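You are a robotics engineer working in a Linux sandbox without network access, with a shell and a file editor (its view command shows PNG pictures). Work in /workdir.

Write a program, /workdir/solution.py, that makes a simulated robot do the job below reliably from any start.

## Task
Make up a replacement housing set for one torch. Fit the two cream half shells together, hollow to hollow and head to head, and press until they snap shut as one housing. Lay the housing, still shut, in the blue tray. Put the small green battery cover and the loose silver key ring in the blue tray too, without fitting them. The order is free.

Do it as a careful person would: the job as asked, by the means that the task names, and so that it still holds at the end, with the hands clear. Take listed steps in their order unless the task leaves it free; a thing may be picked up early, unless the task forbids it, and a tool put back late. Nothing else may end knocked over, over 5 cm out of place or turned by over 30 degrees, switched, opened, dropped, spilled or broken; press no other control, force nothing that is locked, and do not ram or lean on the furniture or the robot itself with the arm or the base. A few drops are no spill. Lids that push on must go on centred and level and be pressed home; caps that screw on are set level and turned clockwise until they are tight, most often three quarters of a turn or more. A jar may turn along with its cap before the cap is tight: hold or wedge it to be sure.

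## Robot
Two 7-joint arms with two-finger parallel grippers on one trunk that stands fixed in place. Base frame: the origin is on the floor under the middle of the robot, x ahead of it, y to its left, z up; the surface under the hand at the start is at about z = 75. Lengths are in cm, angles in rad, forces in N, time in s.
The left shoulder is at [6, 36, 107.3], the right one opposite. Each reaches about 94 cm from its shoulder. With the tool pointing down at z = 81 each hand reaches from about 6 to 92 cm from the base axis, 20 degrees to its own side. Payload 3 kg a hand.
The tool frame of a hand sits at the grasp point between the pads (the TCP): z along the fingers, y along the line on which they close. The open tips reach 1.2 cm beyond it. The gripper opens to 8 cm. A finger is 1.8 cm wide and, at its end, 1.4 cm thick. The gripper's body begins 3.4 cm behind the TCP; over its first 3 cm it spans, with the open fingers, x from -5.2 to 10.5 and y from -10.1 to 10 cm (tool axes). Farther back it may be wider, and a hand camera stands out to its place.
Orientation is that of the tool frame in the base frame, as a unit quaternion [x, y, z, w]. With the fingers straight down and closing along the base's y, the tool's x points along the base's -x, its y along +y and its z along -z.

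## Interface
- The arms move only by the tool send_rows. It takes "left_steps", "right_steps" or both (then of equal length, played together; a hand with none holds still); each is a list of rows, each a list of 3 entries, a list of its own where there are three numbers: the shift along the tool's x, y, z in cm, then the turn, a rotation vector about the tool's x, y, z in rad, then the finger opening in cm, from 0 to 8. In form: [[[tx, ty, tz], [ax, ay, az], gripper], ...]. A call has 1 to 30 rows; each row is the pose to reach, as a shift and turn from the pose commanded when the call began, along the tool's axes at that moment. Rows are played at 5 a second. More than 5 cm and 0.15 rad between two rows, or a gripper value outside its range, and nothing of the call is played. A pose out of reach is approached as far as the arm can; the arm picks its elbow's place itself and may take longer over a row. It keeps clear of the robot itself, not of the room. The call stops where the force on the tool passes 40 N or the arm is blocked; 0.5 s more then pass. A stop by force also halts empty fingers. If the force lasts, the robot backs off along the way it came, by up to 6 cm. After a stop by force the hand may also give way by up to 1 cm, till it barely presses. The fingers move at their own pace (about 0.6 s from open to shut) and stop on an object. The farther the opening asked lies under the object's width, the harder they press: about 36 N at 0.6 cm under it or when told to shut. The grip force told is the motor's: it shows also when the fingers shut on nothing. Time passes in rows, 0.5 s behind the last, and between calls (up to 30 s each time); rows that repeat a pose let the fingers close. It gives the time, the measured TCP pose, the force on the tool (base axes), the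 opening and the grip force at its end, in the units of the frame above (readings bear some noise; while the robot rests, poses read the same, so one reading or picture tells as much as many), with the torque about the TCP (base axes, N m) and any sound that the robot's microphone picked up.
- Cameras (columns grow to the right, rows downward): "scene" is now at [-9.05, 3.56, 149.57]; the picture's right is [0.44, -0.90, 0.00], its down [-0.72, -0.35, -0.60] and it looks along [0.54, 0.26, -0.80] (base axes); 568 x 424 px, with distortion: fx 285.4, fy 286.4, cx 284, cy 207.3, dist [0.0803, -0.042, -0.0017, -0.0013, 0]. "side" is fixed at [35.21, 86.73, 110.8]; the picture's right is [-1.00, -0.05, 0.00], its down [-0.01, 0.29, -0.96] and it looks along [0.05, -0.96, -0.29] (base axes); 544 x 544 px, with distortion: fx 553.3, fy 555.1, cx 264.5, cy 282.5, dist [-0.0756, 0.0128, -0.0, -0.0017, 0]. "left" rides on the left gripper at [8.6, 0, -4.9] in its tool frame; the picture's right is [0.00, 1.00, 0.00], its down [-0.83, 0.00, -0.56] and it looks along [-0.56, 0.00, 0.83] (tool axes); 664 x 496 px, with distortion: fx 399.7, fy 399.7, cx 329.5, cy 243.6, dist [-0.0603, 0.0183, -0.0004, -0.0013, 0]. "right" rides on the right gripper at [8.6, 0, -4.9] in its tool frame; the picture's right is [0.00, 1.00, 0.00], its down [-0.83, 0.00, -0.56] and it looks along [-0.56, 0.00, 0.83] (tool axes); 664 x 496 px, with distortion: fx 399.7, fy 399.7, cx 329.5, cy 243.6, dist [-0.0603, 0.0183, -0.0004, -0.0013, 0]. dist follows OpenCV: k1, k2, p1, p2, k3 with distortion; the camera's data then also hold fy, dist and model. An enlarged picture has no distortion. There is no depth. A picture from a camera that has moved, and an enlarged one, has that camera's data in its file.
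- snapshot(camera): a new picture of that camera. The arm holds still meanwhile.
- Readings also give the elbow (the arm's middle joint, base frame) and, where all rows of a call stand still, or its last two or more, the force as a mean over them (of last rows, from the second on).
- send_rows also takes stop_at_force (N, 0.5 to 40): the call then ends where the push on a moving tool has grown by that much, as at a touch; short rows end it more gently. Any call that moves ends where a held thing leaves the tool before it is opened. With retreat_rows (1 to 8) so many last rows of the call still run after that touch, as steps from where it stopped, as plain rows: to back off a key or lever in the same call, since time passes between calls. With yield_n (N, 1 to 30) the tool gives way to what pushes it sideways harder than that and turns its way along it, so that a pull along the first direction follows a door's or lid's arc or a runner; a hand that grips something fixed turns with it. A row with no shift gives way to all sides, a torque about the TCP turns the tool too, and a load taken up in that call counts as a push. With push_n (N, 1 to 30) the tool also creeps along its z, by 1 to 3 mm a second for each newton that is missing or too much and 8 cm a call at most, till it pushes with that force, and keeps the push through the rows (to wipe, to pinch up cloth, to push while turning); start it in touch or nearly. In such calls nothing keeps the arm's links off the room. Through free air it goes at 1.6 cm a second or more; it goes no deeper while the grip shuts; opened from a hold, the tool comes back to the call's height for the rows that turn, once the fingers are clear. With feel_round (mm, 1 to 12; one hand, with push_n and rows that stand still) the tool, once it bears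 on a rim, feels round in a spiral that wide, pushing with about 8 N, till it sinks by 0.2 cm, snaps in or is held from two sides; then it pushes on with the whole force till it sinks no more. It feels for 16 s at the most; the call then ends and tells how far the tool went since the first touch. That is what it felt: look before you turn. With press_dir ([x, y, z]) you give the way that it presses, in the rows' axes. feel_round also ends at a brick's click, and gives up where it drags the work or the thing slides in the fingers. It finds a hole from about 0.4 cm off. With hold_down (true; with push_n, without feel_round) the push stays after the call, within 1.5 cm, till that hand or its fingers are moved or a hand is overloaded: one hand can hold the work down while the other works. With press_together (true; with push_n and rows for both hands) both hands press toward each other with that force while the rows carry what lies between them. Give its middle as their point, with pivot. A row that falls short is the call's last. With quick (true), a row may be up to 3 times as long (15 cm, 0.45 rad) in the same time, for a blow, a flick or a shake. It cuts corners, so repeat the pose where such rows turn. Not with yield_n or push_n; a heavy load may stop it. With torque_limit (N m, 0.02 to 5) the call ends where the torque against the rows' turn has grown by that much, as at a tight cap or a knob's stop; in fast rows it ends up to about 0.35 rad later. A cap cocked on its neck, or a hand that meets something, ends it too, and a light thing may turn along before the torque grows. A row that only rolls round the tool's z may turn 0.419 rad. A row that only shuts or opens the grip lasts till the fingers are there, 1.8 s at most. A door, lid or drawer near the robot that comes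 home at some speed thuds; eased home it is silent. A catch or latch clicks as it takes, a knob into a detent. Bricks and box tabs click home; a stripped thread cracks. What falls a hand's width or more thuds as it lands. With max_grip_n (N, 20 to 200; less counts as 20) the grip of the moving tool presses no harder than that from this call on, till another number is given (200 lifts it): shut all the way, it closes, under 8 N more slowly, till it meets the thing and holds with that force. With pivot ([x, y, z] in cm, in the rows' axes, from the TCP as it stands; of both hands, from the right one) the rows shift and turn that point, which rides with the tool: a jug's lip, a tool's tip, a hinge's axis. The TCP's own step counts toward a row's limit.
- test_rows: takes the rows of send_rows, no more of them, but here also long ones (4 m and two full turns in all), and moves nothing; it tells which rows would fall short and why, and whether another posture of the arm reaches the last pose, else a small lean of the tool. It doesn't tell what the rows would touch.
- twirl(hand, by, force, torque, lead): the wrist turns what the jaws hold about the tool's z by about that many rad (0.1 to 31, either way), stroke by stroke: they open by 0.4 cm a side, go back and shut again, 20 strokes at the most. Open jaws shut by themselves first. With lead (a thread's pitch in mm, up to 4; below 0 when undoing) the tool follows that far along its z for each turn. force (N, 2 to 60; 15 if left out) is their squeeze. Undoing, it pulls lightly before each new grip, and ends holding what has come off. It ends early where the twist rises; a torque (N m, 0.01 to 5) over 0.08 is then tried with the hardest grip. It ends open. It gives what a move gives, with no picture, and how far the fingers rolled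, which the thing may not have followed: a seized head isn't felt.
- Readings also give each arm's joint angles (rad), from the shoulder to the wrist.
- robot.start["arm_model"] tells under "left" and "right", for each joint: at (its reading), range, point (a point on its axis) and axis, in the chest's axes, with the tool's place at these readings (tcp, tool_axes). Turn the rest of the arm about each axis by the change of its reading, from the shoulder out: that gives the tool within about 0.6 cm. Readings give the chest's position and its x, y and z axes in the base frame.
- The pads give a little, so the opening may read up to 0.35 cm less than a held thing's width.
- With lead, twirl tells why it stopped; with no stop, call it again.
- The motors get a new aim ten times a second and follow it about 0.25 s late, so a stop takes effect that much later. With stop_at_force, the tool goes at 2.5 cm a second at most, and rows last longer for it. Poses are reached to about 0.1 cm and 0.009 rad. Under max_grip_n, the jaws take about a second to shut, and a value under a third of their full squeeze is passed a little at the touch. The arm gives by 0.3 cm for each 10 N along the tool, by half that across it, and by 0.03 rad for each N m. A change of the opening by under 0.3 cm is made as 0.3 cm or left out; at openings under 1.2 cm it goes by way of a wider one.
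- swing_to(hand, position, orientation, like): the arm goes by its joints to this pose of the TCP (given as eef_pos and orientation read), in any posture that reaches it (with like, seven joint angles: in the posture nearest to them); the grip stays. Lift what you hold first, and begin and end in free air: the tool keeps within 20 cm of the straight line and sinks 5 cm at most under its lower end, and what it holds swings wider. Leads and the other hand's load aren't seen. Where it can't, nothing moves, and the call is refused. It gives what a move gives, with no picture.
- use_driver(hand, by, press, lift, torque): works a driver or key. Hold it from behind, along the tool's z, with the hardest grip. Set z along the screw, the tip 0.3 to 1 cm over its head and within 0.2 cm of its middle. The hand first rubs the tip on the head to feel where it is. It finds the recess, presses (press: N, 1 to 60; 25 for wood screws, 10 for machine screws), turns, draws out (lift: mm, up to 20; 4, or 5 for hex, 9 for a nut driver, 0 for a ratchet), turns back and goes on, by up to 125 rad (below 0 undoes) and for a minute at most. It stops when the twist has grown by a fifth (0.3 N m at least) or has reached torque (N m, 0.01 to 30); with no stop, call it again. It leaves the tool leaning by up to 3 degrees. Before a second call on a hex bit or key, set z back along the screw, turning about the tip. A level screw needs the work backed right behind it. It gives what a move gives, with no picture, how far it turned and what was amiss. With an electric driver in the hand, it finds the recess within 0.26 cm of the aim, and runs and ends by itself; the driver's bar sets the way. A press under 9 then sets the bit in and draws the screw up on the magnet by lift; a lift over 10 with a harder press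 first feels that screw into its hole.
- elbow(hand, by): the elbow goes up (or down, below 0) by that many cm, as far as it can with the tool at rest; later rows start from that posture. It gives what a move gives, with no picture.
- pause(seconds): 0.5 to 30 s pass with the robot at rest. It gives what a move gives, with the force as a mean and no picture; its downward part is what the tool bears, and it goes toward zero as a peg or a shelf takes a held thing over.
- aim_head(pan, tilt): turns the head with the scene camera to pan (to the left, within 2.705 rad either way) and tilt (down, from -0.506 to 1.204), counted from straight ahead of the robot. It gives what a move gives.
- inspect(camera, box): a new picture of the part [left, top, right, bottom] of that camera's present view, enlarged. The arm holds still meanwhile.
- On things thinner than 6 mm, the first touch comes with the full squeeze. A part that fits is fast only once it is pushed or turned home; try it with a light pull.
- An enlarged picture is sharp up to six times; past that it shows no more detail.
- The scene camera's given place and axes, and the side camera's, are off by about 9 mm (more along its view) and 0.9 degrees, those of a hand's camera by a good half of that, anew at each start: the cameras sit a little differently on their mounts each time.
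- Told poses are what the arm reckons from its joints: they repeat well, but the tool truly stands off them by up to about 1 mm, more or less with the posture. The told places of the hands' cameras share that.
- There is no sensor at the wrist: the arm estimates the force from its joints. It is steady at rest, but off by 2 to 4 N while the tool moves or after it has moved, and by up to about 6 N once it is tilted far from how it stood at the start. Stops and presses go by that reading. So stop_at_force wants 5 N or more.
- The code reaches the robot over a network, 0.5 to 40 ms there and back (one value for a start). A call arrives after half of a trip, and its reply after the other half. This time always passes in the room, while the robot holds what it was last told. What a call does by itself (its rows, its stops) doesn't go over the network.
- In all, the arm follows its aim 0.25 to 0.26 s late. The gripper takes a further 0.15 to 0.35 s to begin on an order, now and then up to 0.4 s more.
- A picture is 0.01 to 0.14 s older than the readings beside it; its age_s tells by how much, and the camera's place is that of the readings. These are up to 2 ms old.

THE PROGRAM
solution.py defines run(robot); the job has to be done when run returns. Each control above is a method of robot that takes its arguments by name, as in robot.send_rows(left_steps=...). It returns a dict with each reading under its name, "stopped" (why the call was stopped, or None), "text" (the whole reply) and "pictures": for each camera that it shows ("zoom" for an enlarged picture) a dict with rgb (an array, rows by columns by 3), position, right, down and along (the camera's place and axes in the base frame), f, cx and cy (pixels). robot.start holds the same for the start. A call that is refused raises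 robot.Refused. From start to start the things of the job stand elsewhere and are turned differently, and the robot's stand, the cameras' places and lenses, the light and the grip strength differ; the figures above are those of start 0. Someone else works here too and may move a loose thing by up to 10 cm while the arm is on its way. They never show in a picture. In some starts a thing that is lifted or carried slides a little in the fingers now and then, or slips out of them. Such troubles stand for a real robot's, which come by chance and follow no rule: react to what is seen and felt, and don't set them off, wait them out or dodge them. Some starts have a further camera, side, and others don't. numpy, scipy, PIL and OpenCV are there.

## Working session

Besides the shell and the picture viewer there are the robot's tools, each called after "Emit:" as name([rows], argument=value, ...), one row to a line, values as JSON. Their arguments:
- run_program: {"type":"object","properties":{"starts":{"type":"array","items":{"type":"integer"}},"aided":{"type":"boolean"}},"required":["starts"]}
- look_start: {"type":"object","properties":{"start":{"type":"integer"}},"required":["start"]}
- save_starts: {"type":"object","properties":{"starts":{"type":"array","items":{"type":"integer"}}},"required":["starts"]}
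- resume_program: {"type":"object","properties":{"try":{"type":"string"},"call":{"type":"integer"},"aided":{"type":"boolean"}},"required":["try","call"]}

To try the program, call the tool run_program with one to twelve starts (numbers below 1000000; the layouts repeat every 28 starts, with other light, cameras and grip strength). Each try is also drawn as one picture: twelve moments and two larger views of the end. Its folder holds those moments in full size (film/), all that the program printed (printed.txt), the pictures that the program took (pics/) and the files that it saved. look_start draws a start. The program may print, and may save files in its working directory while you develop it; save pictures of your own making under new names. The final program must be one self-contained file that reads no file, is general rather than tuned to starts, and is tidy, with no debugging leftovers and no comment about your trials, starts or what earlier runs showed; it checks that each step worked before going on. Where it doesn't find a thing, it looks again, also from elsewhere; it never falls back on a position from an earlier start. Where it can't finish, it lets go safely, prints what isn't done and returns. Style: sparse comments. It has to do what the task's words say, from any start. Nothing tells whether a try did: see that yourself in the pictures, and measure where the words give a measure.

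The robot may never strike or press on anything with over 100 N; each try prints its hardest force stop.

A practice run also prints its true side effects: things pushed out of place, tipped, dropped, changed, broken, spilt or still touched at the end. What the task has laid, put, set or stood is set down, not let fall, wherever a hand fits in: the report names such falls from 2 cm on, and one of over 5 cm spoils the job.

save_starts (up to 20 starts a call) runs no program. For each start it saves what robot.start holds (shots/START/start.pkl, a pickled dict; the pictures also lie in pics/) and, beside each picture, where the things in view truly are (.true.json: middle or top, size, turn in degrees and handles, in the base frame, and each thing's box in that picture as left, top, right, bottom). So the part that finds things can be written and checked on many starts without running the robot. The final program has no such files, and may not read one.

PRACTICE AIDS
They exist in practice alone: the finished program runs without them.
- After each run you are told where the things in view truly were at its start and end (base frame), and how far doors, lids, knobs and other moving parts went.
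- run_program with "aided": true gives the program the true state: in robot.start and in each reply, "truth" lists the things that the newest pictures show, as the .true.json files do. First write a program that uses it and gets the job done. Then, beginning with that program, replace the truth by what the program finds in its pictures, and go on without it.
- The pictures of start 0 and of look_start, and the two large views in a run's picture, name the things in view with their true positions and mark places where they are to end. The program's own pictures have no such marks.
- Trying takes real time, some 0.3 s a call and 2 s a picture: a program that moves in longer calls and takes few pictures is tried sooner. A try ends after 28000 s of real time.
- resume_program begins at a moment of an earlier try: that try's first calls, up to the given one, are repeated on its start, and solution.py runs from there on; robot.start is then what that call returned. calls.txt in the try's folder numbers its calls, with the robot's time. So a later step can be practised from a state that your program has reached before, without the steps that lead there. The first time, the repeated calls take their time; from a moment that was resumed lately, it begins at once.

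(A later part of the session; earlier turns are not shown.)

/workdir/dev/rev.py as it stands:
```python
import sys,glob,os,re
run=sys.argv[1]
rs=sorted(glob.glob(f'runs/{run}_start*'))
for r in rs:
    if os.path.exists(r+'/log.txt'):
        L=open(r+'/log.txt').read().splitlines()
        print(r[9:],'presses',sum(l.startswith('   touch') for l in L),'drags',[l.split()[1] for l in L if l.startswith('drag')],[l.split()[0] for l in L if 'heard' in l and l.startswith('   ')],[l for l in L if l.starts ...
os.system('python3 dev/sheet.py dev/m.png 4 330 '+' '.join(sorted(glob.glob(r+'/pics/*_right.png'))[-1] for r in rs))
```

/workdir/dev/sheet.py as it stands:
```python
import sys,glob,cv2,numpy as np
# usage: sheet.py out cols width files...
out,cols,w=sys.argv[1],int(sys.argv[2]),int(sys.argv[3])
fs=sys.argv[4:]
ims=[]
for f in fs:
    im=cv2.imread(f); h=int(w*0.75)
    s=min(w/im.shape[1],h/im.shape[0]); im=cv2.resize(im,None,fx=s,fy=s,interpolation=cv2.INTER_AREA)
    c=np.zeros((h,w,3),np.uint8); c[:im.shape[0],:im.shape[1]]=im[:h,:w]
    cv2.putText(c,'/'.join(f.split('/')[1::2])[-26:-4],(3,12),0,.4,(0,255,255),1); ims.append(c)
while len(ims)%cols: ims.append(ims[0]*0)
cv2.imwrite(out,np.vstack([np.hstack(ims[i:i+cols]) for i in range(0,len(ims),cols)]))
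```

View /workdir/dev/m.png

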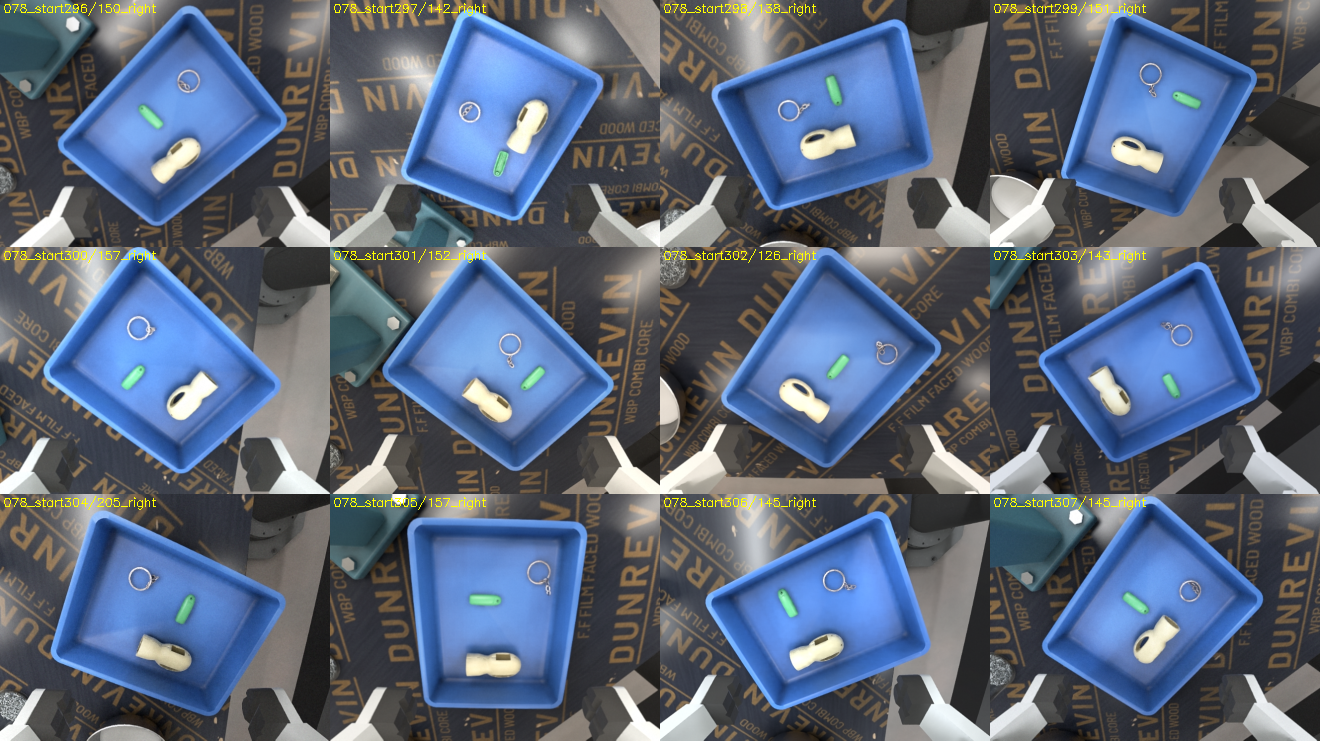

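Emit:
run_program(starts=[308,309,310,311,312,313,314,315,316,317,318,319])

```text
start 308: the program ran to its end; ended at 227 s after 140 calls; force stops 0; side effects: none; picture: runs/079_start308/film.png
truly, at the start (base frame, cm): lower shell middle [42.2, -9.7, 75.7], turned 148.0 degrees; blue parts tray top [37.8, 18.3, 75.3], turned -134.0 degrees; battery cover middle [59.9, -0.7, 75.2], turned -172.0 degrees; blue parts tray middle [37.8, 18.3, 77.0], turned -134.0 degrees; key ring middle [55.2, -6.7, 75.1], turned 157.0 degrees; press lever middle [63.9, 31.2, 100.2], turned to -0.0 degrees (shut 0.0, open 100.0); press ram middle [69.0, 27.0, 91.0], slid to -0.0 (shut 0.0, open 5.2); light module middle [68.4, -16.1, 75.7], turned -131.0 degrees; light module middle [68.1, -21.9, 75.5], turned -96.0 degrees; light module middle [71.6, -17.7, 75.7], turned -106.0 degrees; light module middle [72.3, -20.5, 75.7], turned 59.0 degrees; screw jar middle [56.0, 46.0, 78.0], turned 90.0 degrees; light module middle [72.0, -25.9, 75.5], turned -80.0 degrees; torch button middle [63.0, 41.3, 76.4], slid to -0.0 (shut 0.0, open 0.1); light module middle [76.3, -18.7, 75.7], turned -144.0 degrees; light module middle [76.5, -22.5, 75.7], turned -95.0 degrees
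truly, at the end (base frame, cm): lower shell middle [34.5, 21.6, 76.1], turned -133.0 degrees; blue parts tray top [37.7, 18.4, 75.3], turned -134.0 degrees; battery cover middle [41.2, 19.3, 75.6], turned -134.0 degrees; blue parts tray middle [37.7, 18.4, 77.0], turned -134.0 degrees; key ring middle [40.0, 13.5, 75.5], turned -169.0 degrees; mating upper half middle [34.8, 21.3, 77.2], turned -133.0 degrees; press lever middle [63.9, 31.2, 100.2], turned to -0.0 degrees (shut 0.0, open 100.0); press ram middle [69.0, 27.0, 91.0], slid to -0.0 (shut 0.0, open 5.2); steel parts dish middle [40.0, 52.0, 76.7], turned 90.0 degrees; screw jar middle [56.0, 46.0, 78.0], turned 90.0 degrees; torch button middle [63.0, 41.3, 76.4], slid to -0.0 (shut 0.0, open 0.1); torch middle [64.0, 42.0, 76.2], turned 159.0 degrees; pliers middle [39.9, 63.8, 75.8], turned -180.0 degrees
truly, parts that move: press lever turns from 0 (shut) to 100 (open) degrees: -0 at the start, -0 to -0 on the way, -0 at the end; press ram slides from 0 (shut) to 52 (open) mm: -0 at the start, -0 to -0 on the way, -0 at the end; torch button slides from 0 (shut) to 1 (open) mm: -0 at the start, -0 to -0 on the way, -0 at the end; module switch slides from 0 (shut) to 0 (open) mm: -0 at the start, -0 to -0 on the way, -0 at the end
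Trying again: stopped in row 8 (right hand): the held thing left the tool; the commanded pose is now the measured one
Trying again: the cover is not held

start 309: the program ran to its end; ended at 254 s after 142 calls; force stops 0; side effects: none; picture: runs/079_start309/film.png
truly, at the start (base frame, cm): lower shell middle [57.3, -21.2, 75.7], turned 10.0 degrees; blue parts tray top [44.5, 22.3, 75.3], turned 171.0 degrees; battery cover middle [72.6, -0.9, 75.2], turned -176.0 degrees; blue parts tray middle [44.5, 22.3, 77.0], turned 171.0 degrees; key ring middle [62.9, 2.2, 75.1], turned 80.0 degrees; press lever middle [73.9, 31.2, 100.2], turned to -0.0 degrees (shut 0.0, open 100.0); light module middle [78.4, -16.1, 75.7], turned -131.0 degrees; light module middle [78.1, -21.9, 75.5], turned -96.0 degrees; press ram middle [79.0, 27.0, 91.0], slid to -0.0 (shut 0.0, open 5.2); mating upper half middle [57.8, 2.0, 75.7], turned 90.0 degrees; light module middle [81.6, -17.7, 75.7], turned -106.0 degrees; light module middle [82.3, -20.5, 75.7], turned 59.0 degrees; light module middle [82.0, -25.9, 75.5], turned -80.0 degrees; light module middle [86.3, -18.7, 75.7], turned -144.0 degrees; light module middle [86.5, -22.5, 75.7], turned -95.0 degrees; light module middle [88.0, -16.3, 75.8], turned -68.0 degrees
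truly, at the end (base frame, cm): lower shell middle [45.6, 27.9, 76.1], turned -9.0 degrees; blue parts tray top [44.5, 22.3, 75.3], turned 171.0 degrees; battery cover middle [43.6, 22.7, 75.6], turned 80.0 degrees; blue parts tray middle [44.5, 22.3, 77.0], turned 171.0 degrees; key ring middle [45.6, 17.0, 75.7], turned 95.0 degrees; mating upper half middle [45.6, 28.3, 77.2], turned -9.0 degrees; press lever middle [73.9, 31.2, 100.2], turned to -0.0 degrees (shut 0.0, open 100.0); steel parts dish middle [50.0, 52.0, 76.7], turned 90.0 degrees; press ram middle [79.0, 27.0, 91.0], slid to -0.0 (shut 0.0, open 5.2); screw jar middle [66.0, 46.0, 78.0], turned 90.0 degrees; torch button middle [73.0, 41.3, 76.4], slid to -0.0 (shut 0.0, open 0.1); torch middle [74.0, 42.0, 76.2], turned 159.0 degrees; pliers middle [49.9, 63.8, 75.8], turned -180.0 degrees
truly, parts that move: press lever turns from 0 (shut) to 100 (open) degrees: -0 at the start, -0 to -0 on the way, -0 at the end; press ram slides from 0 (shut) to 52 (open) mm: -0 at the start, -0 to -0 on the way, -0 at the end; torch button slides from 0 (shut) to 1 (open) mm: -0 at the start, -0 to -0 on the way, -0 at the end; tuck box lid turns from 0 (shut) to 150 (open) degrees: -0 at the start, -0 to -0 on the way, -0 at the end; module switch slides from 0 (shut) to 0 (open) mm: -0 at the start, -0 to -0 on the way, -0 at the end
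Trying again: the cover is not seen where it lay

start 310: the program ran to its end; ended at 179 s after 101 calls; force stops 0; side effects: none; picture: runs/079_start310/film.png
truly, at the start (base frame, cm): lower shell middle [34.5, 1.9, 75.7], turned -36.0 degrees; blue parts tray top [35.9, 26.6, 75.3], turned 40.0 degrees; battery cover middle [61.6, -22.3, 75.2], turned -140.0 degrees; blue parts tray middle [35.9, 26.6, 77.0], turned 40.0 degrees; key ring middle [60.6, -28.3, 75.1], turned -29.0 degrees; press lever middle [63.9, 26.2, 100.2], turned to -0.0 degrees (shut 0.0, open 100.0); press ram middle [69.0, 22.0, 91.0], slid to -0.0 (shut 0.0, open 5.2); light module middle [68.4, -21.1, 75.7], turned -131.0 degrees; light module middle [68.1, -26.9, 75.5], turned -96.0 degrees; light module middle [71.6, -22.7, 75.7], turned -106.0 degrees; light module middle [72.3, -25.5, 75.7], turned 59.0 degrees; light module middle [72.0, -30.9, 75.5], turned -80.0 degrees; light module middle [76.3, -23.7, 75.7], turned -144.0 degrees; light module middle [76.5, -27.5, 75.7], turned -95.0 degrees; light module middle [78.0, -21.3, 75.8], turned -68.0 degrees; light module middle [80.0, -21.4, 75.7], turned -45.0 degrees
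truly, at the end (base frame, cm): lower shell middle [32.4, 30.9, 76.1], turned 41.0 degrees; blue parts tray top [35.9, 26.7, 75.3], turned 40.0 degrees; battery cover middle [39.9, 27.1, 75.6], turned -140.0 degrees; blue parts tray middle [35.9, 26.7, 77.0], turned 40.0 degrees; key ring middle [37.6, 21.4, 75.6], turned 20.0 degrees; mating upper half middle [32.1, 31.2, 77.2], turned 41.0 degrees; steel parts dish middle [40.0, 47.0, 76.7], turned 90.0 degrees; screw jar middle [56.0, 41.0, 78.0], turned 90.0 degrees; press lever middle [63.9, 26.2, 100.2], turned to -0.0 degrees (shut 0.0, open 100.0); torch middle [64.0, 37.0, 76.2], turned 159.0 degrees; press ram middle [69.0, 22.0, 91.0], slid to -0.0 (shut 0.0, open 5.2); pliers middle [39.9, 58.8, 75.8], turned -180.0 degrees; kitchen scale middle [66.0, 54.0, 75.9], turned 90.0 degrees
truly, parts that move: press lever turns from 0 (shut) to 100 (open) degrees: -0 at the start, -0 to -0 on the way, -0 at the end; press ram slides from 0 (shut) to 52 (open) mm: -0 at the start, -0 to -0 on the way, -0 at the end; torch button slides from 0 (shut) to 1 (open) mm: -0 at the start, -0 to -0 on the way, -0 at the end; module switch slides from 0 (shut) to 0 (open) mm: -0 at the start, -0 to -0 on the way, -0 at the end; tester power slider slides from 0 (shut) to 10 (open) mm: 0 at the start, 0 to 0 on the way, 0 at the end

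start 311: the program ran to its end; ended at 173 s after 98 calls; force stops 0; side effects: none; picture: runs/079_start311/film.png
truly, at the start (base frame, cm): lower shell middle [48.8, -24.6, 75.7], turned 133.0 degrees; blue parts tray top [43.7, 8.8, 75.3], turned -159.0 degrees; battery cover middle [64.1, -7.2, 75.2], turned -121.0 degrees; blue parts tray middle [43.7, 8.8, 77.0], turned -159.0 degrees; key ring middle [69.2, -8.4, 75.1], turned 42.0 degrees; press lever middle [73.9, 26.2, 100.2], turned to -0.0 degrees (shut 0.0, open 100.0); press ram middle [79.0, 22.0, 91.0], slid to -0.0 (shut 0.0, open 5.2); mating upper half middle [57.8, -3.0, 75.7], turned 90.0 degrees; screw jar middle [66.0, 41.0, 78.0], turned 90.0 degrees; torch button middle [73.0, 36.3, 76.4], slid to -0.0 (shut 0.0, open 0.1); torch middle [74.0, 37.0, 76.2], turned 159.0 degrees; light module middle [78.1, -26.9, 75.5], turned -96.0 degrees; torch middle [77.8, -45.2, 76.2], turned 64.0 degrees; steel parts dish middle [50.0, 47.0, 76.7], turned 90.0 degrees; light module middle [78.4, -21.1, 75.7], turned -131.0 degrees; light module middle [82.0, -30.9, 75.5], turned -80.0 degrees
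truly, at the end (base frame, cm): lower shell middle [42.3, 12.9, 76.1], turned -159.0 degrees; blue parts tray top [43.7, 8.8, 75.3], turned -159.0 degrees; battery cover middle [43.8, 9.0, 75.6], turned -69.0 degrees; blue parts tray middle [43.7, 8.8, 77.0], turned -159.0 degrees; key ring middle [47.7, 4.7, 75.5], turned 166.0 degrees; mating upper half middle [42.5, 12.5, 77.2], turned -159.0 degrees; press lever middle [73.9, 26.2, 100.2], turned to -0.0 degrees (shut 0.0, open 100.0); press ram middle [79.0, 22.0, 91.0], slid to -0.0 (shut 0.0, open 5.2); steel parts dish middle [50.0, 47.0, 76.7], turned 90.0 degrees; screw jar middle [66.0, 41.0, 78.0], turned 90.0 degrees; pliers middle [49.9, 58.8, 75.8], turned -180.0 degrees; torch button middle [73.0, 36.3, 76.4], slid to -0.0 (shut 0.0, open 0.1); torch middle [74.0, 37.0, 76.2], turned 159.0 degrees
truly, parts that move: press lever turns from 0 (shut) to 100 (open) degrees: -0 at the start, -0 to -0 on the way, -0 at the end; press ram slides from 0 (shut) to 52 (open) mm: -0 at the start, -0 to -0 on the way, -0 at the end; torch button slides from 0 (shut) to 1 (open) mm: -0 at the start, -0 to -0 on the way, -0 at the end; module switch slides from 0 (shut) to 0 (open) mm: -0 at the start, -0 to -0 on the way, -0 at the end

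start 312: the program ran to its end; ended at 216 s after 131 calls; force stops 0; side effects: none; picture: runs/079_start312/film.png
truly, at the start (base frame, cm): lower shell middle [32.5, -0.9, 75.7], turned -61.0 degrees; blue parts tray top [43.8, 13.5, 75.3], turned 98.0 degrees; battery cover middle [55.6, -13.2, 75.2], turned -49.0 degrees; blue parts tray middle [43.8, 13.5, 77.0], turned 98.0 degrees; key ring middle [54.3, -26.3, 75.1], turned -47.0 degrees; press lever middle [63.9, 26.2, 100.2], turned to -0.0 degrees (shut 0.0, open 100.0); press ram middle [69.0, 22.0, 91.0], slid to -0.0 (shut 0.0, open 5.2); light module middle [68.1, -27.0, 75.5], turned -96.0 degrees; light module middle [68.4, -21.1, 75.7], turned -131.0 degrees; light module middle [72.3, -25.5, 75.7], turned 59.0 degrees; light module middle [71.6, -22.7, 75.7], turned -106.0 degrees; light module middle [72.0, -30.9, 75.5], turned -80.0 degrees; light module middle [76.5, -27.5, 75.7], turned -95.0 degrees; light module middle [76.3, -23.7, 75.7], turned -144.0 degrees; light module middle [80.3, -28.3, 76.8], turned -44.0 degrees; light module middle [78.0, -21.3, 75.8], turned -68.0 degrees
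truly, at the end (base frame, cm): lower shell middle [41.4, 16.7, 76.1], turned 8.0 degrees; blue parts tray top [43.7, 13.8, 75.3], turned 99.0 degrees; battery cover middle [42.2, 10.5, 75.6], turned -82.0 degrees; blue parts tray middle [43.7, 13.8, 77.0], turned 99.0 degrees; key ring middle [48.3, 10.6, 75.6], turned -27.0 degrees; mating upper half middle [41.3, 17.2, 77.2], turned 8.0 degrees; press lever middle [63.9, 26.2, 100.2], turned to -0.0 degrees (shut 0.0, open 100.0); press ram middle [69.0, 22.0, 91.0], slid to -0.0 (shut 0.0, open 5.2); screw jar middle [56.0, 41.0, 78.0], turned 90.0 degrees; torch button middle [63.0, 36.2, 76.4], slid to -0.0 (shut 0.0, open 0.1); torch middle [64.0, 37.0, 76.2], turned 159.0 degrees; steel parts dish middle [40.0, 47.0, 76.7], turned 90.0 degrees; pliers middle [39.9, 58.8, 75.8], turned 180.0 degrees; light module middle [68.4, -21.1, 75.7], turned -131.0 degrees
truly, parts that move: press lever turns from 0 (shut) to 100 (open) degrees: -0 at the start, -0 to -0 on the way, -0 at the end; press ram slides from 0 (shut) to 52 (open) mm: -0 at the start, -0 to -0 on the way, -0 at the end; torch button slides from 0 (shut) to 1 (open) mm: -0 at the start, -0 to -0 on the way, -0 at the end; module switch slides from 0 (shut) to 0 (open) mm: -0 at the start, -0 to -0 on the way, -0 at the end
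Trying again: the lower is not seen where it lay

start 313: the program ran to its end; ended at 173 s after 96 calls; force stops 0; side effects: none; picture: runs/079_start313/film.png
truly, at the start (base frame, cm): lower shell middle [42.5, -36.4, 75.7], turned 54.0 degrees; blue parts tray top [49.9, 16.7, 75.3], turned 41.0 degrees; battery cover middle [60.9, -8.8, 75.2], turned 75.0 degrees; blue parts tray middle [49.9, 16.7, 77.0], turned 41.0 degrees; key ring middle [64.2, -20.2, 75.1], turned -120.0 degrees; press lever middle [68.9, 26.2, 100.2], turned to -0.0 degrees (shut 0.0, open 100.0); press ram middle [74.0, 22.0, 91.0], slid to -0.0 (shut 0.0, open 5.2); light module middle [73.1, -26.9, 75.5], turned -96.0 degrees; light module middle [73.4, -21.1, 75.7], turned -131.0 degrees; light module middle [77.3, -25.5, 75.7], turned 59.0 degrees; light module middle [76.6, -22.7, 75.7], turned -106.0 degrees; light module middle [77.0, -30.9, 75.5], turned -80.0 degrees; torch button middle [68.0, 36.3, 76.4], slid to -0.0 (shut 0.0, open 0.1); mating upper half middle [52.8, -3.0, 75.7], turned 90.0 degrees; torch middle [69.0, 37.0, 76.2], turned 159.0 degrees; torch middle [72.8, -45.2, 76.2], turned 64.0 degrees
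truly, at the end (base frame, cm): lower shell middle [46.3, 21.0, 76.1], turned 41.0 degrees; blue parts tray top [49.9, 16.8, 75.3], turned 41.0 degrees; battery cover middle [52.0, 17.5, 75.6], turned 40.0 degrees; blue parts tray middle [49.9, 16.8, 77.0], turned 41.0 degrees; key ring middle [51.9, 11.5, 75.5], turned -10.0 degrees; mating upper half middle [46.0, 21.3, 77.2], turned 41.0 degrees; press lever middle [68.9, 26.2, 100.2], turned to -0.0 degrees (shut 0.0, open 100.0); press ram middle [74.0, 22.0, 91.0], slid to -0.0 (shut 0.0, open 5.2); screw jar middle [61.0, 41.0, 78.0], turned 90.0 degrees; torch button middle [68.0, 36.3, 76.4], slid to -0.0 (shut 0.0, open 0.1); torch middle [69.0, 37.0, 76.2], turned 159.0 degrees; steel parts dish middle [45.0, 47.0, 76.7], turned 90.0 degrees; pliers middle [44.9, 58.8, 75.8], turned -180.0 degrees; tester power slider middle [85.3, 39.9, 81.7], slid to 0.0 (shut 0.0, open 1.0); light tester middle [91.0, 37.0, 78.1], turned 90.0 degrees
truly, parts that move: press lever turns from 0 (shut) to 100 (open) degrees: -0 at the start, -0 to -0 on the way, -0 at the end; press ram slides from 0 (shut) to 52 (open) mm: -0 at the start, -0 to -0 on the way, -0 at the end; torch button slides from 0 (shut) to 1 (open) mm: -0 at the start, -0 to -0 on the way, -0 at the end; tester power slider slides from 0 (shut) to 10 (open) mm: 0 at the start, 0 to 0 on the way, 0 at the end; module switch slides from 0 (shut) to 0 (open) mm: -0 at the start, -0 to -0 on the way, -0 at the end

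start 314: the program ran to its end; ended at 247 s after 158 calls; force stops 1, the hardest at 40 N; side effects: none; picture: runs/079_start314/film.png
truly, at the start (base frame, cm): lower shell middle [41.9, -12.2, 75.7], turned 126.0 degrees; blue parts tray top [42.4, 28.4, 75.3], turned 98.0 degrees; battery cover middle [66.5, -7.4, 75.2], turned -137.0 degrees; blue parts tray middle [42.4, 28.4, 77.0], turned 98.0 degrees; key ring middle [61.3, -15.6, 75.1], turned 24.0 degrees; press lever middle [68.9, 26.2, 100.2], turned to -0.0 degrees (shut 0.0, open 100.0); press ram middle [74.0, 22.0, 91.0], slid to -0.0 (shut 0.0, open 5.2); light module middle [73.1, -26.9, 75.5], turned -96.0 degrees; screw jar middle [61.0, 41.0, 78.0], turned 90.0 degrees; light module middle [73.4, -21.1, 75.7], turned -131.0 degrees; torch button middle [68.0, 36.3, 76.4], slid to -0.0 (shut 0.0, open 0.1); light module middle [77.3, -25.5, 75.7], turned 59.0 degrees; light module middle [76.6, -22.7, 75.7], turned -106.0 degrees; light module middle [77.0, -30.9, 75.5], turned -80.0 degrees; torch middle [69.0, 37.0, 76.2], turned 159.0 degrees; torch middle [72.8, -45.2, 76.2], turned 64.0 degrees
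truly, at the end (base frame, cm): lower shell middle [40.2, 30.7, 76.1], turned -172.0 degrees; blue parts tray top [42.6, 28.5, 75.3], turned 98.0 degrees; battery cover middle [40.7, 25.4, 75.6], turned -83.0 degrees; blue parts tray middle [42.6, 28.5, 77.0], turned 98.0 degrees; key ring middle [46.9, 25.9, 75.5], turned 153.0 degrees; mating upper half middle [40.3, 30.3, 77.2], turned -172.0 degrees; steel parts dish middle [45.0, 47.0, 76.7], turned 90.0 degrees; screw jar middle [61.0, 41.0, 78.0], turned 90.0 degrees; press lever middle [68.9, 26.2, 100.2], turned to -0.0 degrees (shut 0.0, open 100.0); torch button middle [68.0, 36.3, 76.4], slid to -0.0 (shut 0.0, open 0.1); torch middle [69.0, 37.0, 76.2], turned 159.0 degrees; press ram middle [74.0, 22.0, 91.0], slid to -0.0 (shut 0.0, open 5.2); pliers middle [44.9, 58.8, 75.8], turned -180.0 degrees; kitchen scale middle [71.0, 54.0, 75.9], turned 90.0 degrees
truly, parts that move: press lever turns from 0 (shut) to 100 (open) degrees: -0 at the start, -0 to -0 on the way, -0 at the end; press ram slides from 0 (shut) to 52 (open) mm: -0 at the start, -0 to -0 on the way, -0 at the end; torch button slides from 0 (shut) to 1 (open) mm: -0 at the start, -0 to -0 on the way, -0 at the end; tester power slider slides from 0 (shut) to 10 (open) mm: 0 at the start, 0 to 0 on the way, 0 at the end; module switch slides from 0 (shut) to 0 (open) mm: -0 at the start, -0 to -0 on the way, -0 at the end
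Trying again: the upper half has shifted in the fingers
Trying again: the cover is not seen where it lay

start 315: the program ran to its end; ended at 278 s after 167 calls; force stops 0; side effects: none; picture: runs/079_start315/film.png
truly, at the start (base frame, cm): lower shell middle [47.9, -11.0, 75.7], turned 13.0 degrees; blue parts tray top [47.0, 16.1, 75.3], turned 135.0 degrees; battery cover middle [69.2, -9.3, 75.2], turned -138.0 degrees; blue parts tray middle [47.0, 16.1, 77.0], turned 135.0 degrees; key ring middle [68.1, -22.5, 75.1], turned -165.0 degrees; press lever middle [73.9, 21.2, 100.2], turned to -0.0 degrees (shut 0.0, open 100.0); press ram middle [79.0, 17.0, 91.0], slid to -0.0 (shut 0.0, open 5.2); screw jar middle [66.0, 36.0, 78.0], turned 90.0 degrees; torch button middle [73.0, 31.2, 76.4], slid to -0.0 (shut 0.0, open 0.1); torch middle [74.0, 32.0, 76.2], turned 159.0 degrees; steel parts dish middle [50.0, 42.0, 76.7], turned 90.0 degrees; tester power slider middle [90.3, 34.9, 81.7], slid to 0.0 (shut 0.0, open 1.0); mating upper half middle [57.8, -8.0, 75.7], turned 90.0 degrees; light tester middle [96.0, 32.0, 78.1], turned 90.0 degrees; kitchen scale middle [76.0, 49.0, 75.9], turned 90.0 degrees; light module middle [78.1, -32.0, 75.5], turned -96.0 degrees
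truly, at the end (base frame, cm): lower shell middle [46.2, 20.0, 76.1], turned 46.0 degrees; blue parts tray top [47.0, 16.1, 75.3], turned 135.0 degrees; battery cover middle [50.2, 15.9, 75.6], turned -43.0 degrees; blue parts tray middle [47.0, 16.1, 77.0], turned 135.0 degrees; key ring middle [46.4, 11.1, 75.5], turned -167.0 degrees; mating upper half middle [45.9, 20.3, 77.2], turned 46.0 degrees; press lever middle [73.9, 21.2, 100.2], turned to -0.0 degrees (shut 0.0, open 100.0); steel parts dish middle [50.0, 42.0, 76.7], turned 90.0 degrees; screw jar middle [66.0, 36.0, 78.0], turned 90.0 degrees; press ram middle [79.0, 17.0, 91.0], slid to -0.0 (shut 0.0, open 5.2); torch button middle [73.0, 31.2, 76.4], slid to -0.0 (shut 0.0, open 0.1); torch middle [74.0, 32.0, 76.2], turned 159.0 degrees; pliers middle [49.9, 53.8, 75.8], turned 180.0 degrees
truly, parts that move: press lever turns from 0 (shut) to 100 (open) degrees: -0 at the start, -0 to -0 on the way, -0 at the end; press ram slides from 0 (shut) to 52 (open) mm: -0 at the start, -0 to -0 on the way, -0 at the end; torch button slides from 0 (shut) to 1 (open) mm: -0 at the start, -0 to -0 on the way, -0 at the end; tester power slider slides from 0 (shut) to 10 (open) mm: 0 at the start, 0 to 0 on the way, 0 at the end
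Trying again: stopped in row 10 (right hand): the held thing left the tool; the commanded pose is now the measured one
Trying again: stopped in row 3 (right hand): the held thing left the tool; the commanded pose is now the measured one
Trying again: stopped in row 8 (right hand): the held thing left the tool; the commanded pose is now the measured one

start 316: the program ran to its end; ended at 276 s after 153 calls; force stops 0; side effects: none; picture: runs/079_start316/film.png
truly, at the start (base frame, cm): lower shell middle [34.9, -20.2, 75.7], turned 59.0 degrees; blue parts tray top [40.5, 24.1, 75.3], turned 76.0 degrees; battery cover middle [64.9, -10.0, 75.2], turned -140.0 degrees; blue parts tray middle [40.5, 24.1, 77.0], turned 76.0 degrees; key ring middle [64.0, -23.2, 75.1], turned 138.0 degrees; press lever middle [68.9, 21.2, 100.2], turned to -0.0 degrees (shut 0.0, open 100.0); press ram middle [74.0, 17.0, 91.0], slid to -0.0 (shut 0.0, open 5.2); light module middle [73.4, -26.1, 75.7], turned -131.0 degrees; light module middle [73.1, -31.9, 75.5], turned -96.0 degrees; mating upper half middle [52.8, -8.0, 75.7], turned 90.0 degrees; light module middle [76.6, -27.7, 75.7], turned -106.0 degrees; light module middle [77.3, -30.5, 75.7], turned 59.0 degrees; light module middle [77.0, -35.9, 75.5], turned -80.0 degrees; screw jar middle [61.0, 36.0, 78.0], turned 90.0 degrees; light module middle [81.3, -28.7, 75.7], turned -144.0 degrees; light module middle [81.5, -32.5, 75.7], turned -95.0 degrees
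truly, at the end (base frame, cm): lower shell middle [39.0, 27.4, 76.1], turned 166.0 degrees; blue parts tray top [40.4, 24.2, 75.3], turned 76.0 degrees; battery cover middle [39.1, 22.7, 75.6], turned -105.0 degrees; blue parts tray middle [40.4, 24.2, 77.0], turned 76.0 degrees; key ring middle [43.7, 20.5, 75.5], turned 130.0 degrees; mating upper half middle [39.0, 26.9, 77.2], turned 166.0 degrees; steel parts dish middle [45.0, 42.0, 76.7], turned 90.0 degrees; screw jar middle [61.0, 36.0, 78.0], turned 90.0 degrees; press lever middle [68.9, 21.2, 100.2], turned to -0.0 degrees (shut 0.0, open 100.0); torch middle [69.0, 32.0, 76.2], turned 159.0 degrees; press ram middle [74.0, 17.0, 91.0], slid to -0.0 (shut 0.0, open 5.2); pliers middle [44.9, 53.8, 75.8], turned -180.0 degrees; kitchen scale middle [71.0, 49.0, 75.9], turned 90.0 degrees
truly, parts that move: press lever turns from 0 (shut) to 100 (open) degrees: -0 at the start, -0 to -0 on the way, -0 at the end; press ram slides from 0 (shut) to 52 (open) mm: -0 at the start, -0 to -0 on the way, -0 at the end; torch button slides from 0 (shut) to 1 (open) mm: -0 at the start, -0 to -0 on the way, -0 at the end; module switch slides from 0 (shut) to 0 (open) mm: -0 at the start, -0 to -0 on the way, -0 at the end; tester power slider slides from 0 (shut) to 10 (open) mm: 0 at the start, 0 to 0 on the way, 0 at the end
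Trying again: the upper is not held
Trying again: the upper is not held

start 317: the program ran to its end; ended at 189 s after 111 calls; force stops 0; side effects: none; picture: runs/079_start317/film.png
truly, at the start (base frame, cm): lower shell middle [54.8, 8.6, 75.7], turned -2.0 degrees; blue parts tray top [40.5, 28.4, 75.3], turned -102.0 degrees; battery cover middle [59.8, -5.0, 75.2], turned -128.0 degrees; blue parts tray middle [40.5, 28.4, 77.0], turned -102.0 degrees; key ring middle [67.1, -12.3, 75.1], turned 108.0 degrees; press lever middle [68.9, 26.2, 100.2], turned to -0.0 degrees (shut 0.0, open 100.0); press ram middle [74.0, 22.0, 91.0], slid to -0.0 (shut 0.0, open 5.2); mating upper half middle [52.8, -3.0, 75.7], turned 90.0 degrees; light module middle [73.4, -21.1, 75.7], turned -131.0 degrees; light module middle [73.1, -26.9, 75.5], turned -96.0 degrees; screw jar middle [61.0, 41.0, 78.0], turned 90.0 degrees; light module middle [76.6, -22.7, 75.7], turned -106.0 degrees; light module middle [77.3, -25.5, 75.7], turned 59.0 degrees; steel parts dish middle [45.0, 47.0, 76.7], turned 90.0 degrees; torch button middle [68.0, 36.3, 76.4], slid to -0.0 (shut 0.0, open 0.1); light module middle [77.0, -30.9, 75.5], turned -80.0 degrees
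truly, at the end (base frame, cm): lower shell middle [39.4, 32.3, 76.1], turned -11.0 degrees; blue parts tray top [40.6, 28.5, 75.3], turned -102.0 degrees; battery cover middle [38.0, 26.1, 75.6], turned -103.0 degrees; blue parts tray middle [40.6, 28.5, 77.0], turned -102.0 degrees; key ring middle [44.0, 24.8, 75.5], turned 117.0 degrees; mating upper half middle [39.5, 32.7, 77.2], turned -11.0 degrees; steel parts dish middle [45.0, 47.0, 76.7], turned 90.0 degrees; screw jar middle [61.0, 41.0, 78.0], turned 90.0 degrees; press lever middle [68.9, 26.2, 100.2], turned to -0.0 degrees (shut 0.0, open 100.0); torch button middle [68.0, 36.3, 76.4], slid to -0.0 (shut 0.0, open 0.1); torch middle [69.0, 37.0, 76.2], turned 159.0 degrees; press ram middle [74.0, 22.0, 91.0], slid to -0.0 (shut 0.0, open 5.2); pliers middle [44.9, 58.8, 75.8], turned -180.0 degrees; kitchen scale middle [71.0, 54.0, 75.9], turned 90.0 degrees
truly, parts that move: press lever turns from 0 (shut) to 100 (open) degrees: -0 at the start, -0 to -0 on the way, -0 at the end; press ram slides from 0 (shut) to 52 (open) mm: -0 at the start, -0 to -0 on the way, -0 at the end; torch button slides from 0 (shut) to 1 (open) mm: -0 at the start, -0 to -0 on the way, -0 at the end; tester power slider slides from 0 (shut) to 10 (open) mm: 0 at the start, 0 to 0 on the way, 0 at the end; module switch slides from 0 (shut) to 0 (open) mm: -0 at the start, -0 to -0 on the way, -0 at the end

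start 318: the program ran to its end; ended at 282 s after 191 calls; force stops 0; side effects: none; picture: runs/079_start318/film.png
truly, at the start (base frame, cm): lower shell middle [57.7, -27.4, 75.7], turned 104.0 degrees; blue parts tray top [55.0, 23.5, 75.3], turned -119.0 degrees; battery cover middle [65.8, -11.5, 75.2], turned 2.0 degrees; blue parts tray middle [55.0, 23.5, 77.0], turned -119.0 degrees; key ring middle [73.4, -11.8, 75.1], turned 145.0 degrees; press lever middle [73.9, 31.2, 100.2], turned to -0.0 degrees (shut 0.0, open 100.0); press ram middle [79.0, 27.0, 91.0], slid to -0.0 (shut 0.0, open 5.2); mating upper half middle [57.8, 2.0, 75.7], turned 90.0 degrees; light module middle [78.1, -22.0, 75.5], turned -96.0 degrees; torch middle [77.8, -40.2, 76.2], turned 64.0 degrees; light module middle [78.4, -16.1, 75.7], turned -131.0 degrees; light module middle [82.0, -25.9, 75.5], turned -80.0 degrees; light module middle [82.3, -20.5, 75.7], turned 59.0 degrees; torch button middle [73.0, 41.2, 76.4], slid to -0.0 (shut 0.0, open 0.1); screw jar middle [66.0, 46.0, 78.0], turned 90.0 degrees; light module middle [81.6, -17.7, 75.7], turned -106.0 degrees
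truly, at the end (base frame, cm): lower shell middle [50.8, 25.8, 76.1], turned -118.0 degrees; blue parts tray top [55.0, 23.6, 75.3], turned -119.0 degrees; battery cover middle [54.9, 23.7, 75.6], turned -30.0 degrees; blue parts tray middle [55.0, 23.6, 77.0], turned -119.0 degrees; key ring middle [58.6, 19.3, 75.5], turned -154.0 degrees; mating upper half middle [51.2, 25.6, 77.2], turned -118.0 degrees; press lever middle [73.9, 31.2, 100.2], turned to -0.0 degrees (shut 0.0, open 100.0); press ram middle [79.0, 27.0, 91.0], slid to -0.0 (shut 0.0, open 5.2); screw jar middle [66.0, 46.0, 78.0], turned 90.0 degrees; torch button middle [73.0, 41.2, 76.4], slid to -0.0 (shut 0.0, open 0.1); torch middle [74.0, 42.0, 76.2], turned 159.0 degrees; steel parts dish middle [50.0, 52.0, 76.7], turned 90.0 degrees; tester power slider middle [90.3, 44.9, 81.7], slid to 0.0 (shut 0.0, open 1.0); light tester middle [96.0, 42.0, 78.1], turned 90.0 degrees; pliers middle [49.9, 63.8, 75.8], turned 180.0 degrees; kitchen scale middle [76.0, 59.0, 75.9], turned 90.0 degrees
truly, parts that move: press lever turns from 0 (shut) to 100 (open) degrees: -0 at the start, -0 to -0 on the way, -0 at the end; press ram slides from 0 (shut) to 52 (open) mm: -0 at the start, -0 to -0 on the way, -0 at the end; torch button slides from 0 (shut) to 1 (open) mm: -0 at the start, -0 to -0 on the way, -0 at the end; tester power slider slides from 0 (shut) to 10 (open) mm: 0 at the start, 0 to 0 on the way, 0 at the end; module switch slides from 0 (shut) to 0 (open) mm: -0 at the start, -0 to -0 on the way, -0 at the end
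Trying again: stopped in row 10 (right hand): the held thing left the tool; the commanded pose is now the measured one
Trying again: stopped in row 11 (right hand): the held thing left the tool; the commanded pose is now the measured one
Trying again: the lower half has moved

start 319: the program ran to its end; ended at 264 s after 164 calls; force stops 1, the hardest at 40 N; side effects: none; picture: runs/079_start319/film.png
truly, at the start (base frame, cm): lower shell middle [57.5, -16.6, 75.7], turned -40.0 degrees; blue parts tray top [52.6, 13.2, 75.3], turned 47.0 degrees; battery cover middle [64.8, -6.8, 75.2], turned -77.0 degrees; blue parts tray middle [52.6, 13.2, 77.0], turned 47.0 degrees; key ring middle [71.1, -11.1, 75.1], turned 139.0 degrees; press lever middle [73.9, 21.2, 100.2], turned to -0.0 degrees (shut 0.0, open 100.0); press ram middle [79.0, 17.0, 91.0], slid to -0.0 (shut 0.0, open 5.2); screw jar middle [66.0, 36.0, 78.0], turned 90.0 degrees; torch button middle [73.0, 31.3, 76.4], slid to -0.0 (shut 0.0, open 0.1); torch middle [74.0, 32.0, 76.2], turned 159.0 degrees; steel parts dish middle [50.0, 42.0, 76.7], turned 90.0 degrees; light module middle [78.1, -31.9, 75.5], turned -96.0 degrees; light module middle [78.4, -26.1, 75.7], turned -131.0 degrees; light module middle [81.6, -27.7, 75.7], turned -106.0 degrees; light module middle [82.3, -30.5, 75.7], turned 59.0 degrees; mating upper half middle [57.8, -8.0, 75.7], turned 90.0 degrees
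truly, at the end (base frame, cm): lower shell middle [48.8, 17.2, 76.1], turned 48.0 degrees; blue parts tray top [52.8, 13.6, 75.3], turned 48.0 degrees; battery cover middle [54.1, 14.9, 75.6], turned -44.0 degrees; blue parts tray middle [52.8, 13.6, 77.0], turned 48.0 degrees; key ring middle [55.1, 8.3, 75.5], turned -172.0 degrees; mating upper half middle [48.4, 17.5, 77.2], turned 48.0 degrees; press lever middle [73.9, 21.2, 100.2], turned to -0.0 degrees (shut 0.0, open 100.0); press ram middle [79.0, 17.0, 91.0], slid to -0.0 (shut 0.0, open 5.2); screw jar middle [66.0, 36.0, 78.0], turned 90.0 degrees; torch button middle [73.0, 31.3, 76.4], slid to -0.0 (shut 0.0, open 0.1); torch middle [74.0, 32.0, 76.2], turned 159.0 degrees; steel parts dish middle [50.0, 42.0, 76.7], turned 90.0 degrees; pliers middle [49.9, 53.8, 75.8], turned -180.0 degrees; tester power slider middle [90.3, 34.9, 81.7], slid to 0.0 (shut 0.0, open 1.0); light tester middle [96.0, 32.0, 78.1], turned 90.0 degrees
truly, parts that move: press lever turns from 0 (shut) to 100 (open) degrees: -0 at the start, -0 to -0 on the way, -0 at the end; press ram slides from 0 (shut) to 52 (open) mm: -0 at the start, -0 to -0 on the way, -0 at the end; torch button slides from 0 (shut) to 1 (open) mm: -0 at the start, -0 to -0 on the way, -0 at the end; tester power slider slides from 0 (shut) to 10 (open) mm: 0 at the start, 0 to 0 on the way, 0 at the end
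Trying again: stopped in row 17 (right hand): the held thing left the tool; the commanded pose is now the measured one
```

```bash
cd /workdir && python3 dev/rev.py 079; for s in 314 319; do echo == $s; grep -n -i -B3 -A4 -E "force" runs/079_start$s/calls.txt | cut -c1-220 | grep -v "^--" | grep -i -B3 -A4 -E "40|passed" | head -40; done; head -5 runs/079_start314/calls.txt | cut -c1-250; ls runs/079_start314
```

```text
== 314
== 319
1 4.1 s send_rows
2 5.4 s send_rows
3 7.7 s send_rows
4 9.9 s send_rows
5 9.9 s snapshot
calls.txt
film
film.png
pics
printed.txt
solution.py
```

View /workdir/dev/m.png

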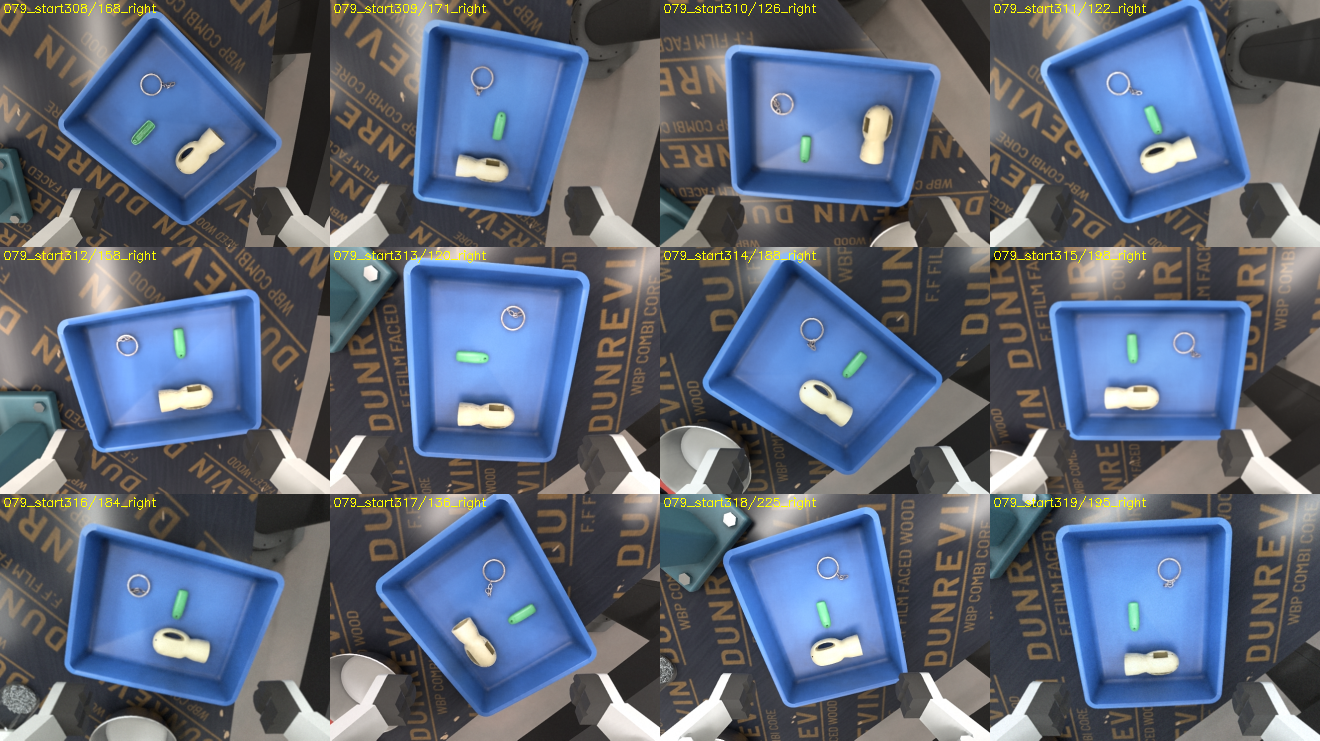

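```bash
cd /workdir && for s in 314 319; do echo == $s; awk '{printf "%s:%s:%s ", $1,$2,substr($4,1,4)} END{print ""}' runs/079_start$s/calls.txt; grep -v -E "^[0-9]+ [0-9.]+ s [a-z_]+$" runs/079_start$s/calls.txt | head; done; cat dev/hooks.py | head -70
```

```text
== 314
1:4.1:send 2:5.4:send 3:7.7:send 4:9.9:send 5:9.9:snap 6:13.3:send 7:13.3:snap 8:16.3:send 9:16.3:snap 10:19.1:send 11:19.1:snap 12:20.9:send 13:20.9:snap 14:26.5:send 15:26.5:snap 16:29.5:send 17:29.5:snap 18:34.1:send 19:34.1:snap 20:43.5:send 21:43.6:snap 22:43.8:insp 23:43.9:insp 24:45.9:send 25:45.9:snap 26:46.0:insp 27:48.0:send 28:48.1:snap 29:48.2:insp 30:50.3:send 31:51.8:send 32:51.8:insp 33:53.6:send 34:56.7:send 35:57.6:send 36:60.6:send 37:62.5:send 38:63.5:send 39:65.8:send 40:65.8:insp 41:66.0:insp 42:67.1:send 43:68.1:send 44:69.0:send 45:70.0:send 46:70.9:send 47:71.8:send 48:72.8:send 49:75.0:send 50:77.2:send 51:79.3:send 52:81.4:send 53:83.6:send 54:85.7:send 55:87.8:send 56:90.0:send 57:92.1:send 58:94.3:send 59:95.3:send 60:96.8:send 61:98.4:send 62:98.4:insp 63:98.5:insp 64:100.4:send 65:101.7:send 66:104.0:send 67:105.9:send 68:107.7:send 69:109.0:send 70:110.0:send 71:111.1:send 72:112.8:send 73:112.9:snap 74:113.0:insp 75:115.2:send 76:115.3:snap 77:115.4:insp 78:117.5:send 79:119.0:send 80:119.0:insp 81:120.8:send 82:123.6:send 83:124.5:send 84:127.2:send 85:129.2:send 86:130.1:send 87:132.3:send 88:132.3:insp 89:132.4:insp 90:133.7:send 91:134.7:send 92:135.6:send 93:136.6:send 94:137.5:send 95:138.4:send 96:139.4:send 97:140.3:send 98:143.2:send 99:145.3:send 100:147.4:send 101:148.4:send 102:149.9:send 103:151.7:send 104:155.8:send 105:155.9:snap 106:158.0:send 107:160.1:send 108:161.8:send 109:163.6:send 110:164.8:send 111:169.6:send 112:169.6:snap 113:170.9:send 114:172.5:send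 115:172.5:insp 116:174.3:send 117:177.5:send 118:178.5:send 119:181.6:send 120:183.6:send 121:185.3:send 122:191.1:send 123:191.1:snap 124:193.3:send 125:195.7:send 126:197.4:send 127:199.2:send 128:200.4:send 129:203.8:send 130:203.8:snap 131:205.0:send 132:206.5:send 133:206.6:insp 134:207.9:send 135:209.1:send 136:210.6:send 137:212.3:send 138:212.4:snap 139:213.9:send 140:214.0:snap 141:215.4:send 142:216.9:send 143:216.9:insp 144:218.7:send 145:221.6:send 146:222.5:send 147:225.8:send 148:227.8:send 149:229.6:send 150:233.9:send 151:234.0:snap 152:236.1:send 153:238.8:send 154:240.7:send 155:242.4:send 156:244.1:send 157:246.8:send 158:246.9:snap 
== 319
1:4.0:send 2:6.0:send 3:8.5:send 4:10.6:send 5:10.6:snap 6:14.0:send 7:14.0:snap 8:16.9:send 9:16.9:snap 10:19.6:send 11:19.6:snap 12:21.3:send 13:21.3:snap 14:26.9:send 15:26.9:snap 16:29.8:send 17:29.8:snap 18:34.3:send 19:34.3:snap 20:44.8:send 21:44.8:snap 22:45.0:insp 23:47.5:send 24:47.5:snap 25:47.6:insp 26:52.2:send 27:53.7:send 28:53.7:insp 29:55.5:send 30:56.4:send 31:57.2:send 32:60.3:send 33:61.2:send 34:63.9:send 35:65.8:send 36:66.8:send 37:70.5:send 38:71.6:send 39:72.9:send 40:74.4:send 41:75.9:send 42:75.9:snap 43:76.0:insp 44:79.1:send 45:82.2:send 46:83.1:send 47:86.0:send 48:87.9:send 49:88.8:send 50:92.3:send 51:93.6:send 52:96.5:send 53:98.4:send 54:100.1:send 55:101.3:send 56:103.0:send 57:103.0:snap 58:103.2:insp 59:104.9:send 60:104.9:snap 61:105.0:insp 62:106.8:send 63:108.3:send 64:108.3:insp 65:110.1:send 66:111.2:send 67:113.4:send 68:114.3:send 69:117.0:send 70:118.9:send 71:119.8:send 72:123.7:send 73:123.7:insp 74:123.8:insp 75:125.0:send 76:125.9:send 77:126.8:send 78:127.7:send 79:128.6:send 80:129.5:send 81:130.4:send 82:131.3:send 83:132.2:send 84:134.8:send 85:136.8:send 86:138.9:send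 87:141.1:send 88:143.2:send 89:145.2:send 90:147.3:send 91:149.4:send 92:151.6:send 93:153.7:send 94:155.8:send 95:156.9:send 96:158.2:send 97:159.7:send 98:159.7:insp 99:159.8:insp 100:160.9:send 101:161.8:send 102:162.7:send 103:163.6:send 104:164.5:send 105:165.4:send 106:167.7:send 107:169.8:send 108:171.9:send 109:174.0:send 110:176.1:send 111:178.2:send 112:179.5:send 113:181.0:send 114:181.9:send 115:183.7:send 116:187.8:send 117:187.8:snap 118:189.9:send 119:191.7:send 120:193.4:send 121:195.1:send 122:196.3:send 123:199.5:send 124:199.5:snap 125:200.7:send 126:202.2:send 127:202.2:insp 128:203.9:send 129:204.8:send 130:205.7:send 131:206.6:send 132:209.5:send 133:210.4:send 134:213.3:send 135:215.2:send 136:216.9:send 137:222.2:send 138:222.2:snap 139:224.3:send 140:226.5:send 141:228.4:send 142:230.1:send 143:231.3:send 144:233.8:send 145:233.8:snap 146:235.0:send 147:236.5:send 148:236.5:insp 149:238.2:send 150:239.1:send 151:242.1:send 152:243.0:send 153:245.7:send 154:247.8:send 155:249.5:send 156:253.4:send 157:253.4:snap 158:255.6:send 159:257.4:send 160:259.1:send 161:260.8:send 162:262.0:send 163:263.7:send 164:263.7:snap 

import pickle, time
np.set_printoptions(suppress=True, precision=3, linewidth=200)
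def truth(r, name):
    for t in r.get('truth', []):
        if t['name'] == name and 'centre' in t: return t
class Spy:
    def __init__(s, robot): s.r = robot; s.start = robot.start; s.Refused = robot.Refused; s.truth = {}; s.n = -1; s.note(robot.start)
    def note(s, r):
        s.n += 1
        if 'right_eef_pos' in r:
            with open('trace.txt', 'a') as f: print(s.n, r['time'], np.array(r['right_eef_pos']).round(1), np.array(r['right_joint angles']).round(2), r['right_finger_gap'], np.array(r['right_force']), *[l[:110] for l in r['text'].splitlines() if not l.startswith(('left','right_','chest','head ','time','right joints'))], file=f)
        for t in r.get('truth', []):
            if 'centre' in t: s.truth[t['name']] = t
        return r
    def __getattr__(s, n):
        return lambda **k: s.note(getattr(s.r, n)(**k))
def eul(R): return Rot.from_matrix(R).as_euler('ZYX', degrees=True).round(1)
NAMES = {'upper': 'mating upper half', 'lower': 'lower shell', 'housing': 'lower shell', 'cover': 'battery cover', 'ring': 'key ring', 'tray': 'blue parts tray'}
def wrap_robot(r): return Spy(r)
def log(*a):
    with open('log.txt', 'a') as f: print(*a, file=f)
def spy(job, n):
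    t = job.robot.truth.get(NAMES[n]); return t and (t['centre'], t['yaw'], t['tilt'])
def say(job, tag, goal):
    a = job.arm
    log('  ', tag, (a.p - goal.t).round(2), a.force, a.gap, a.heard, (a.stopped or '')[30:70])
```

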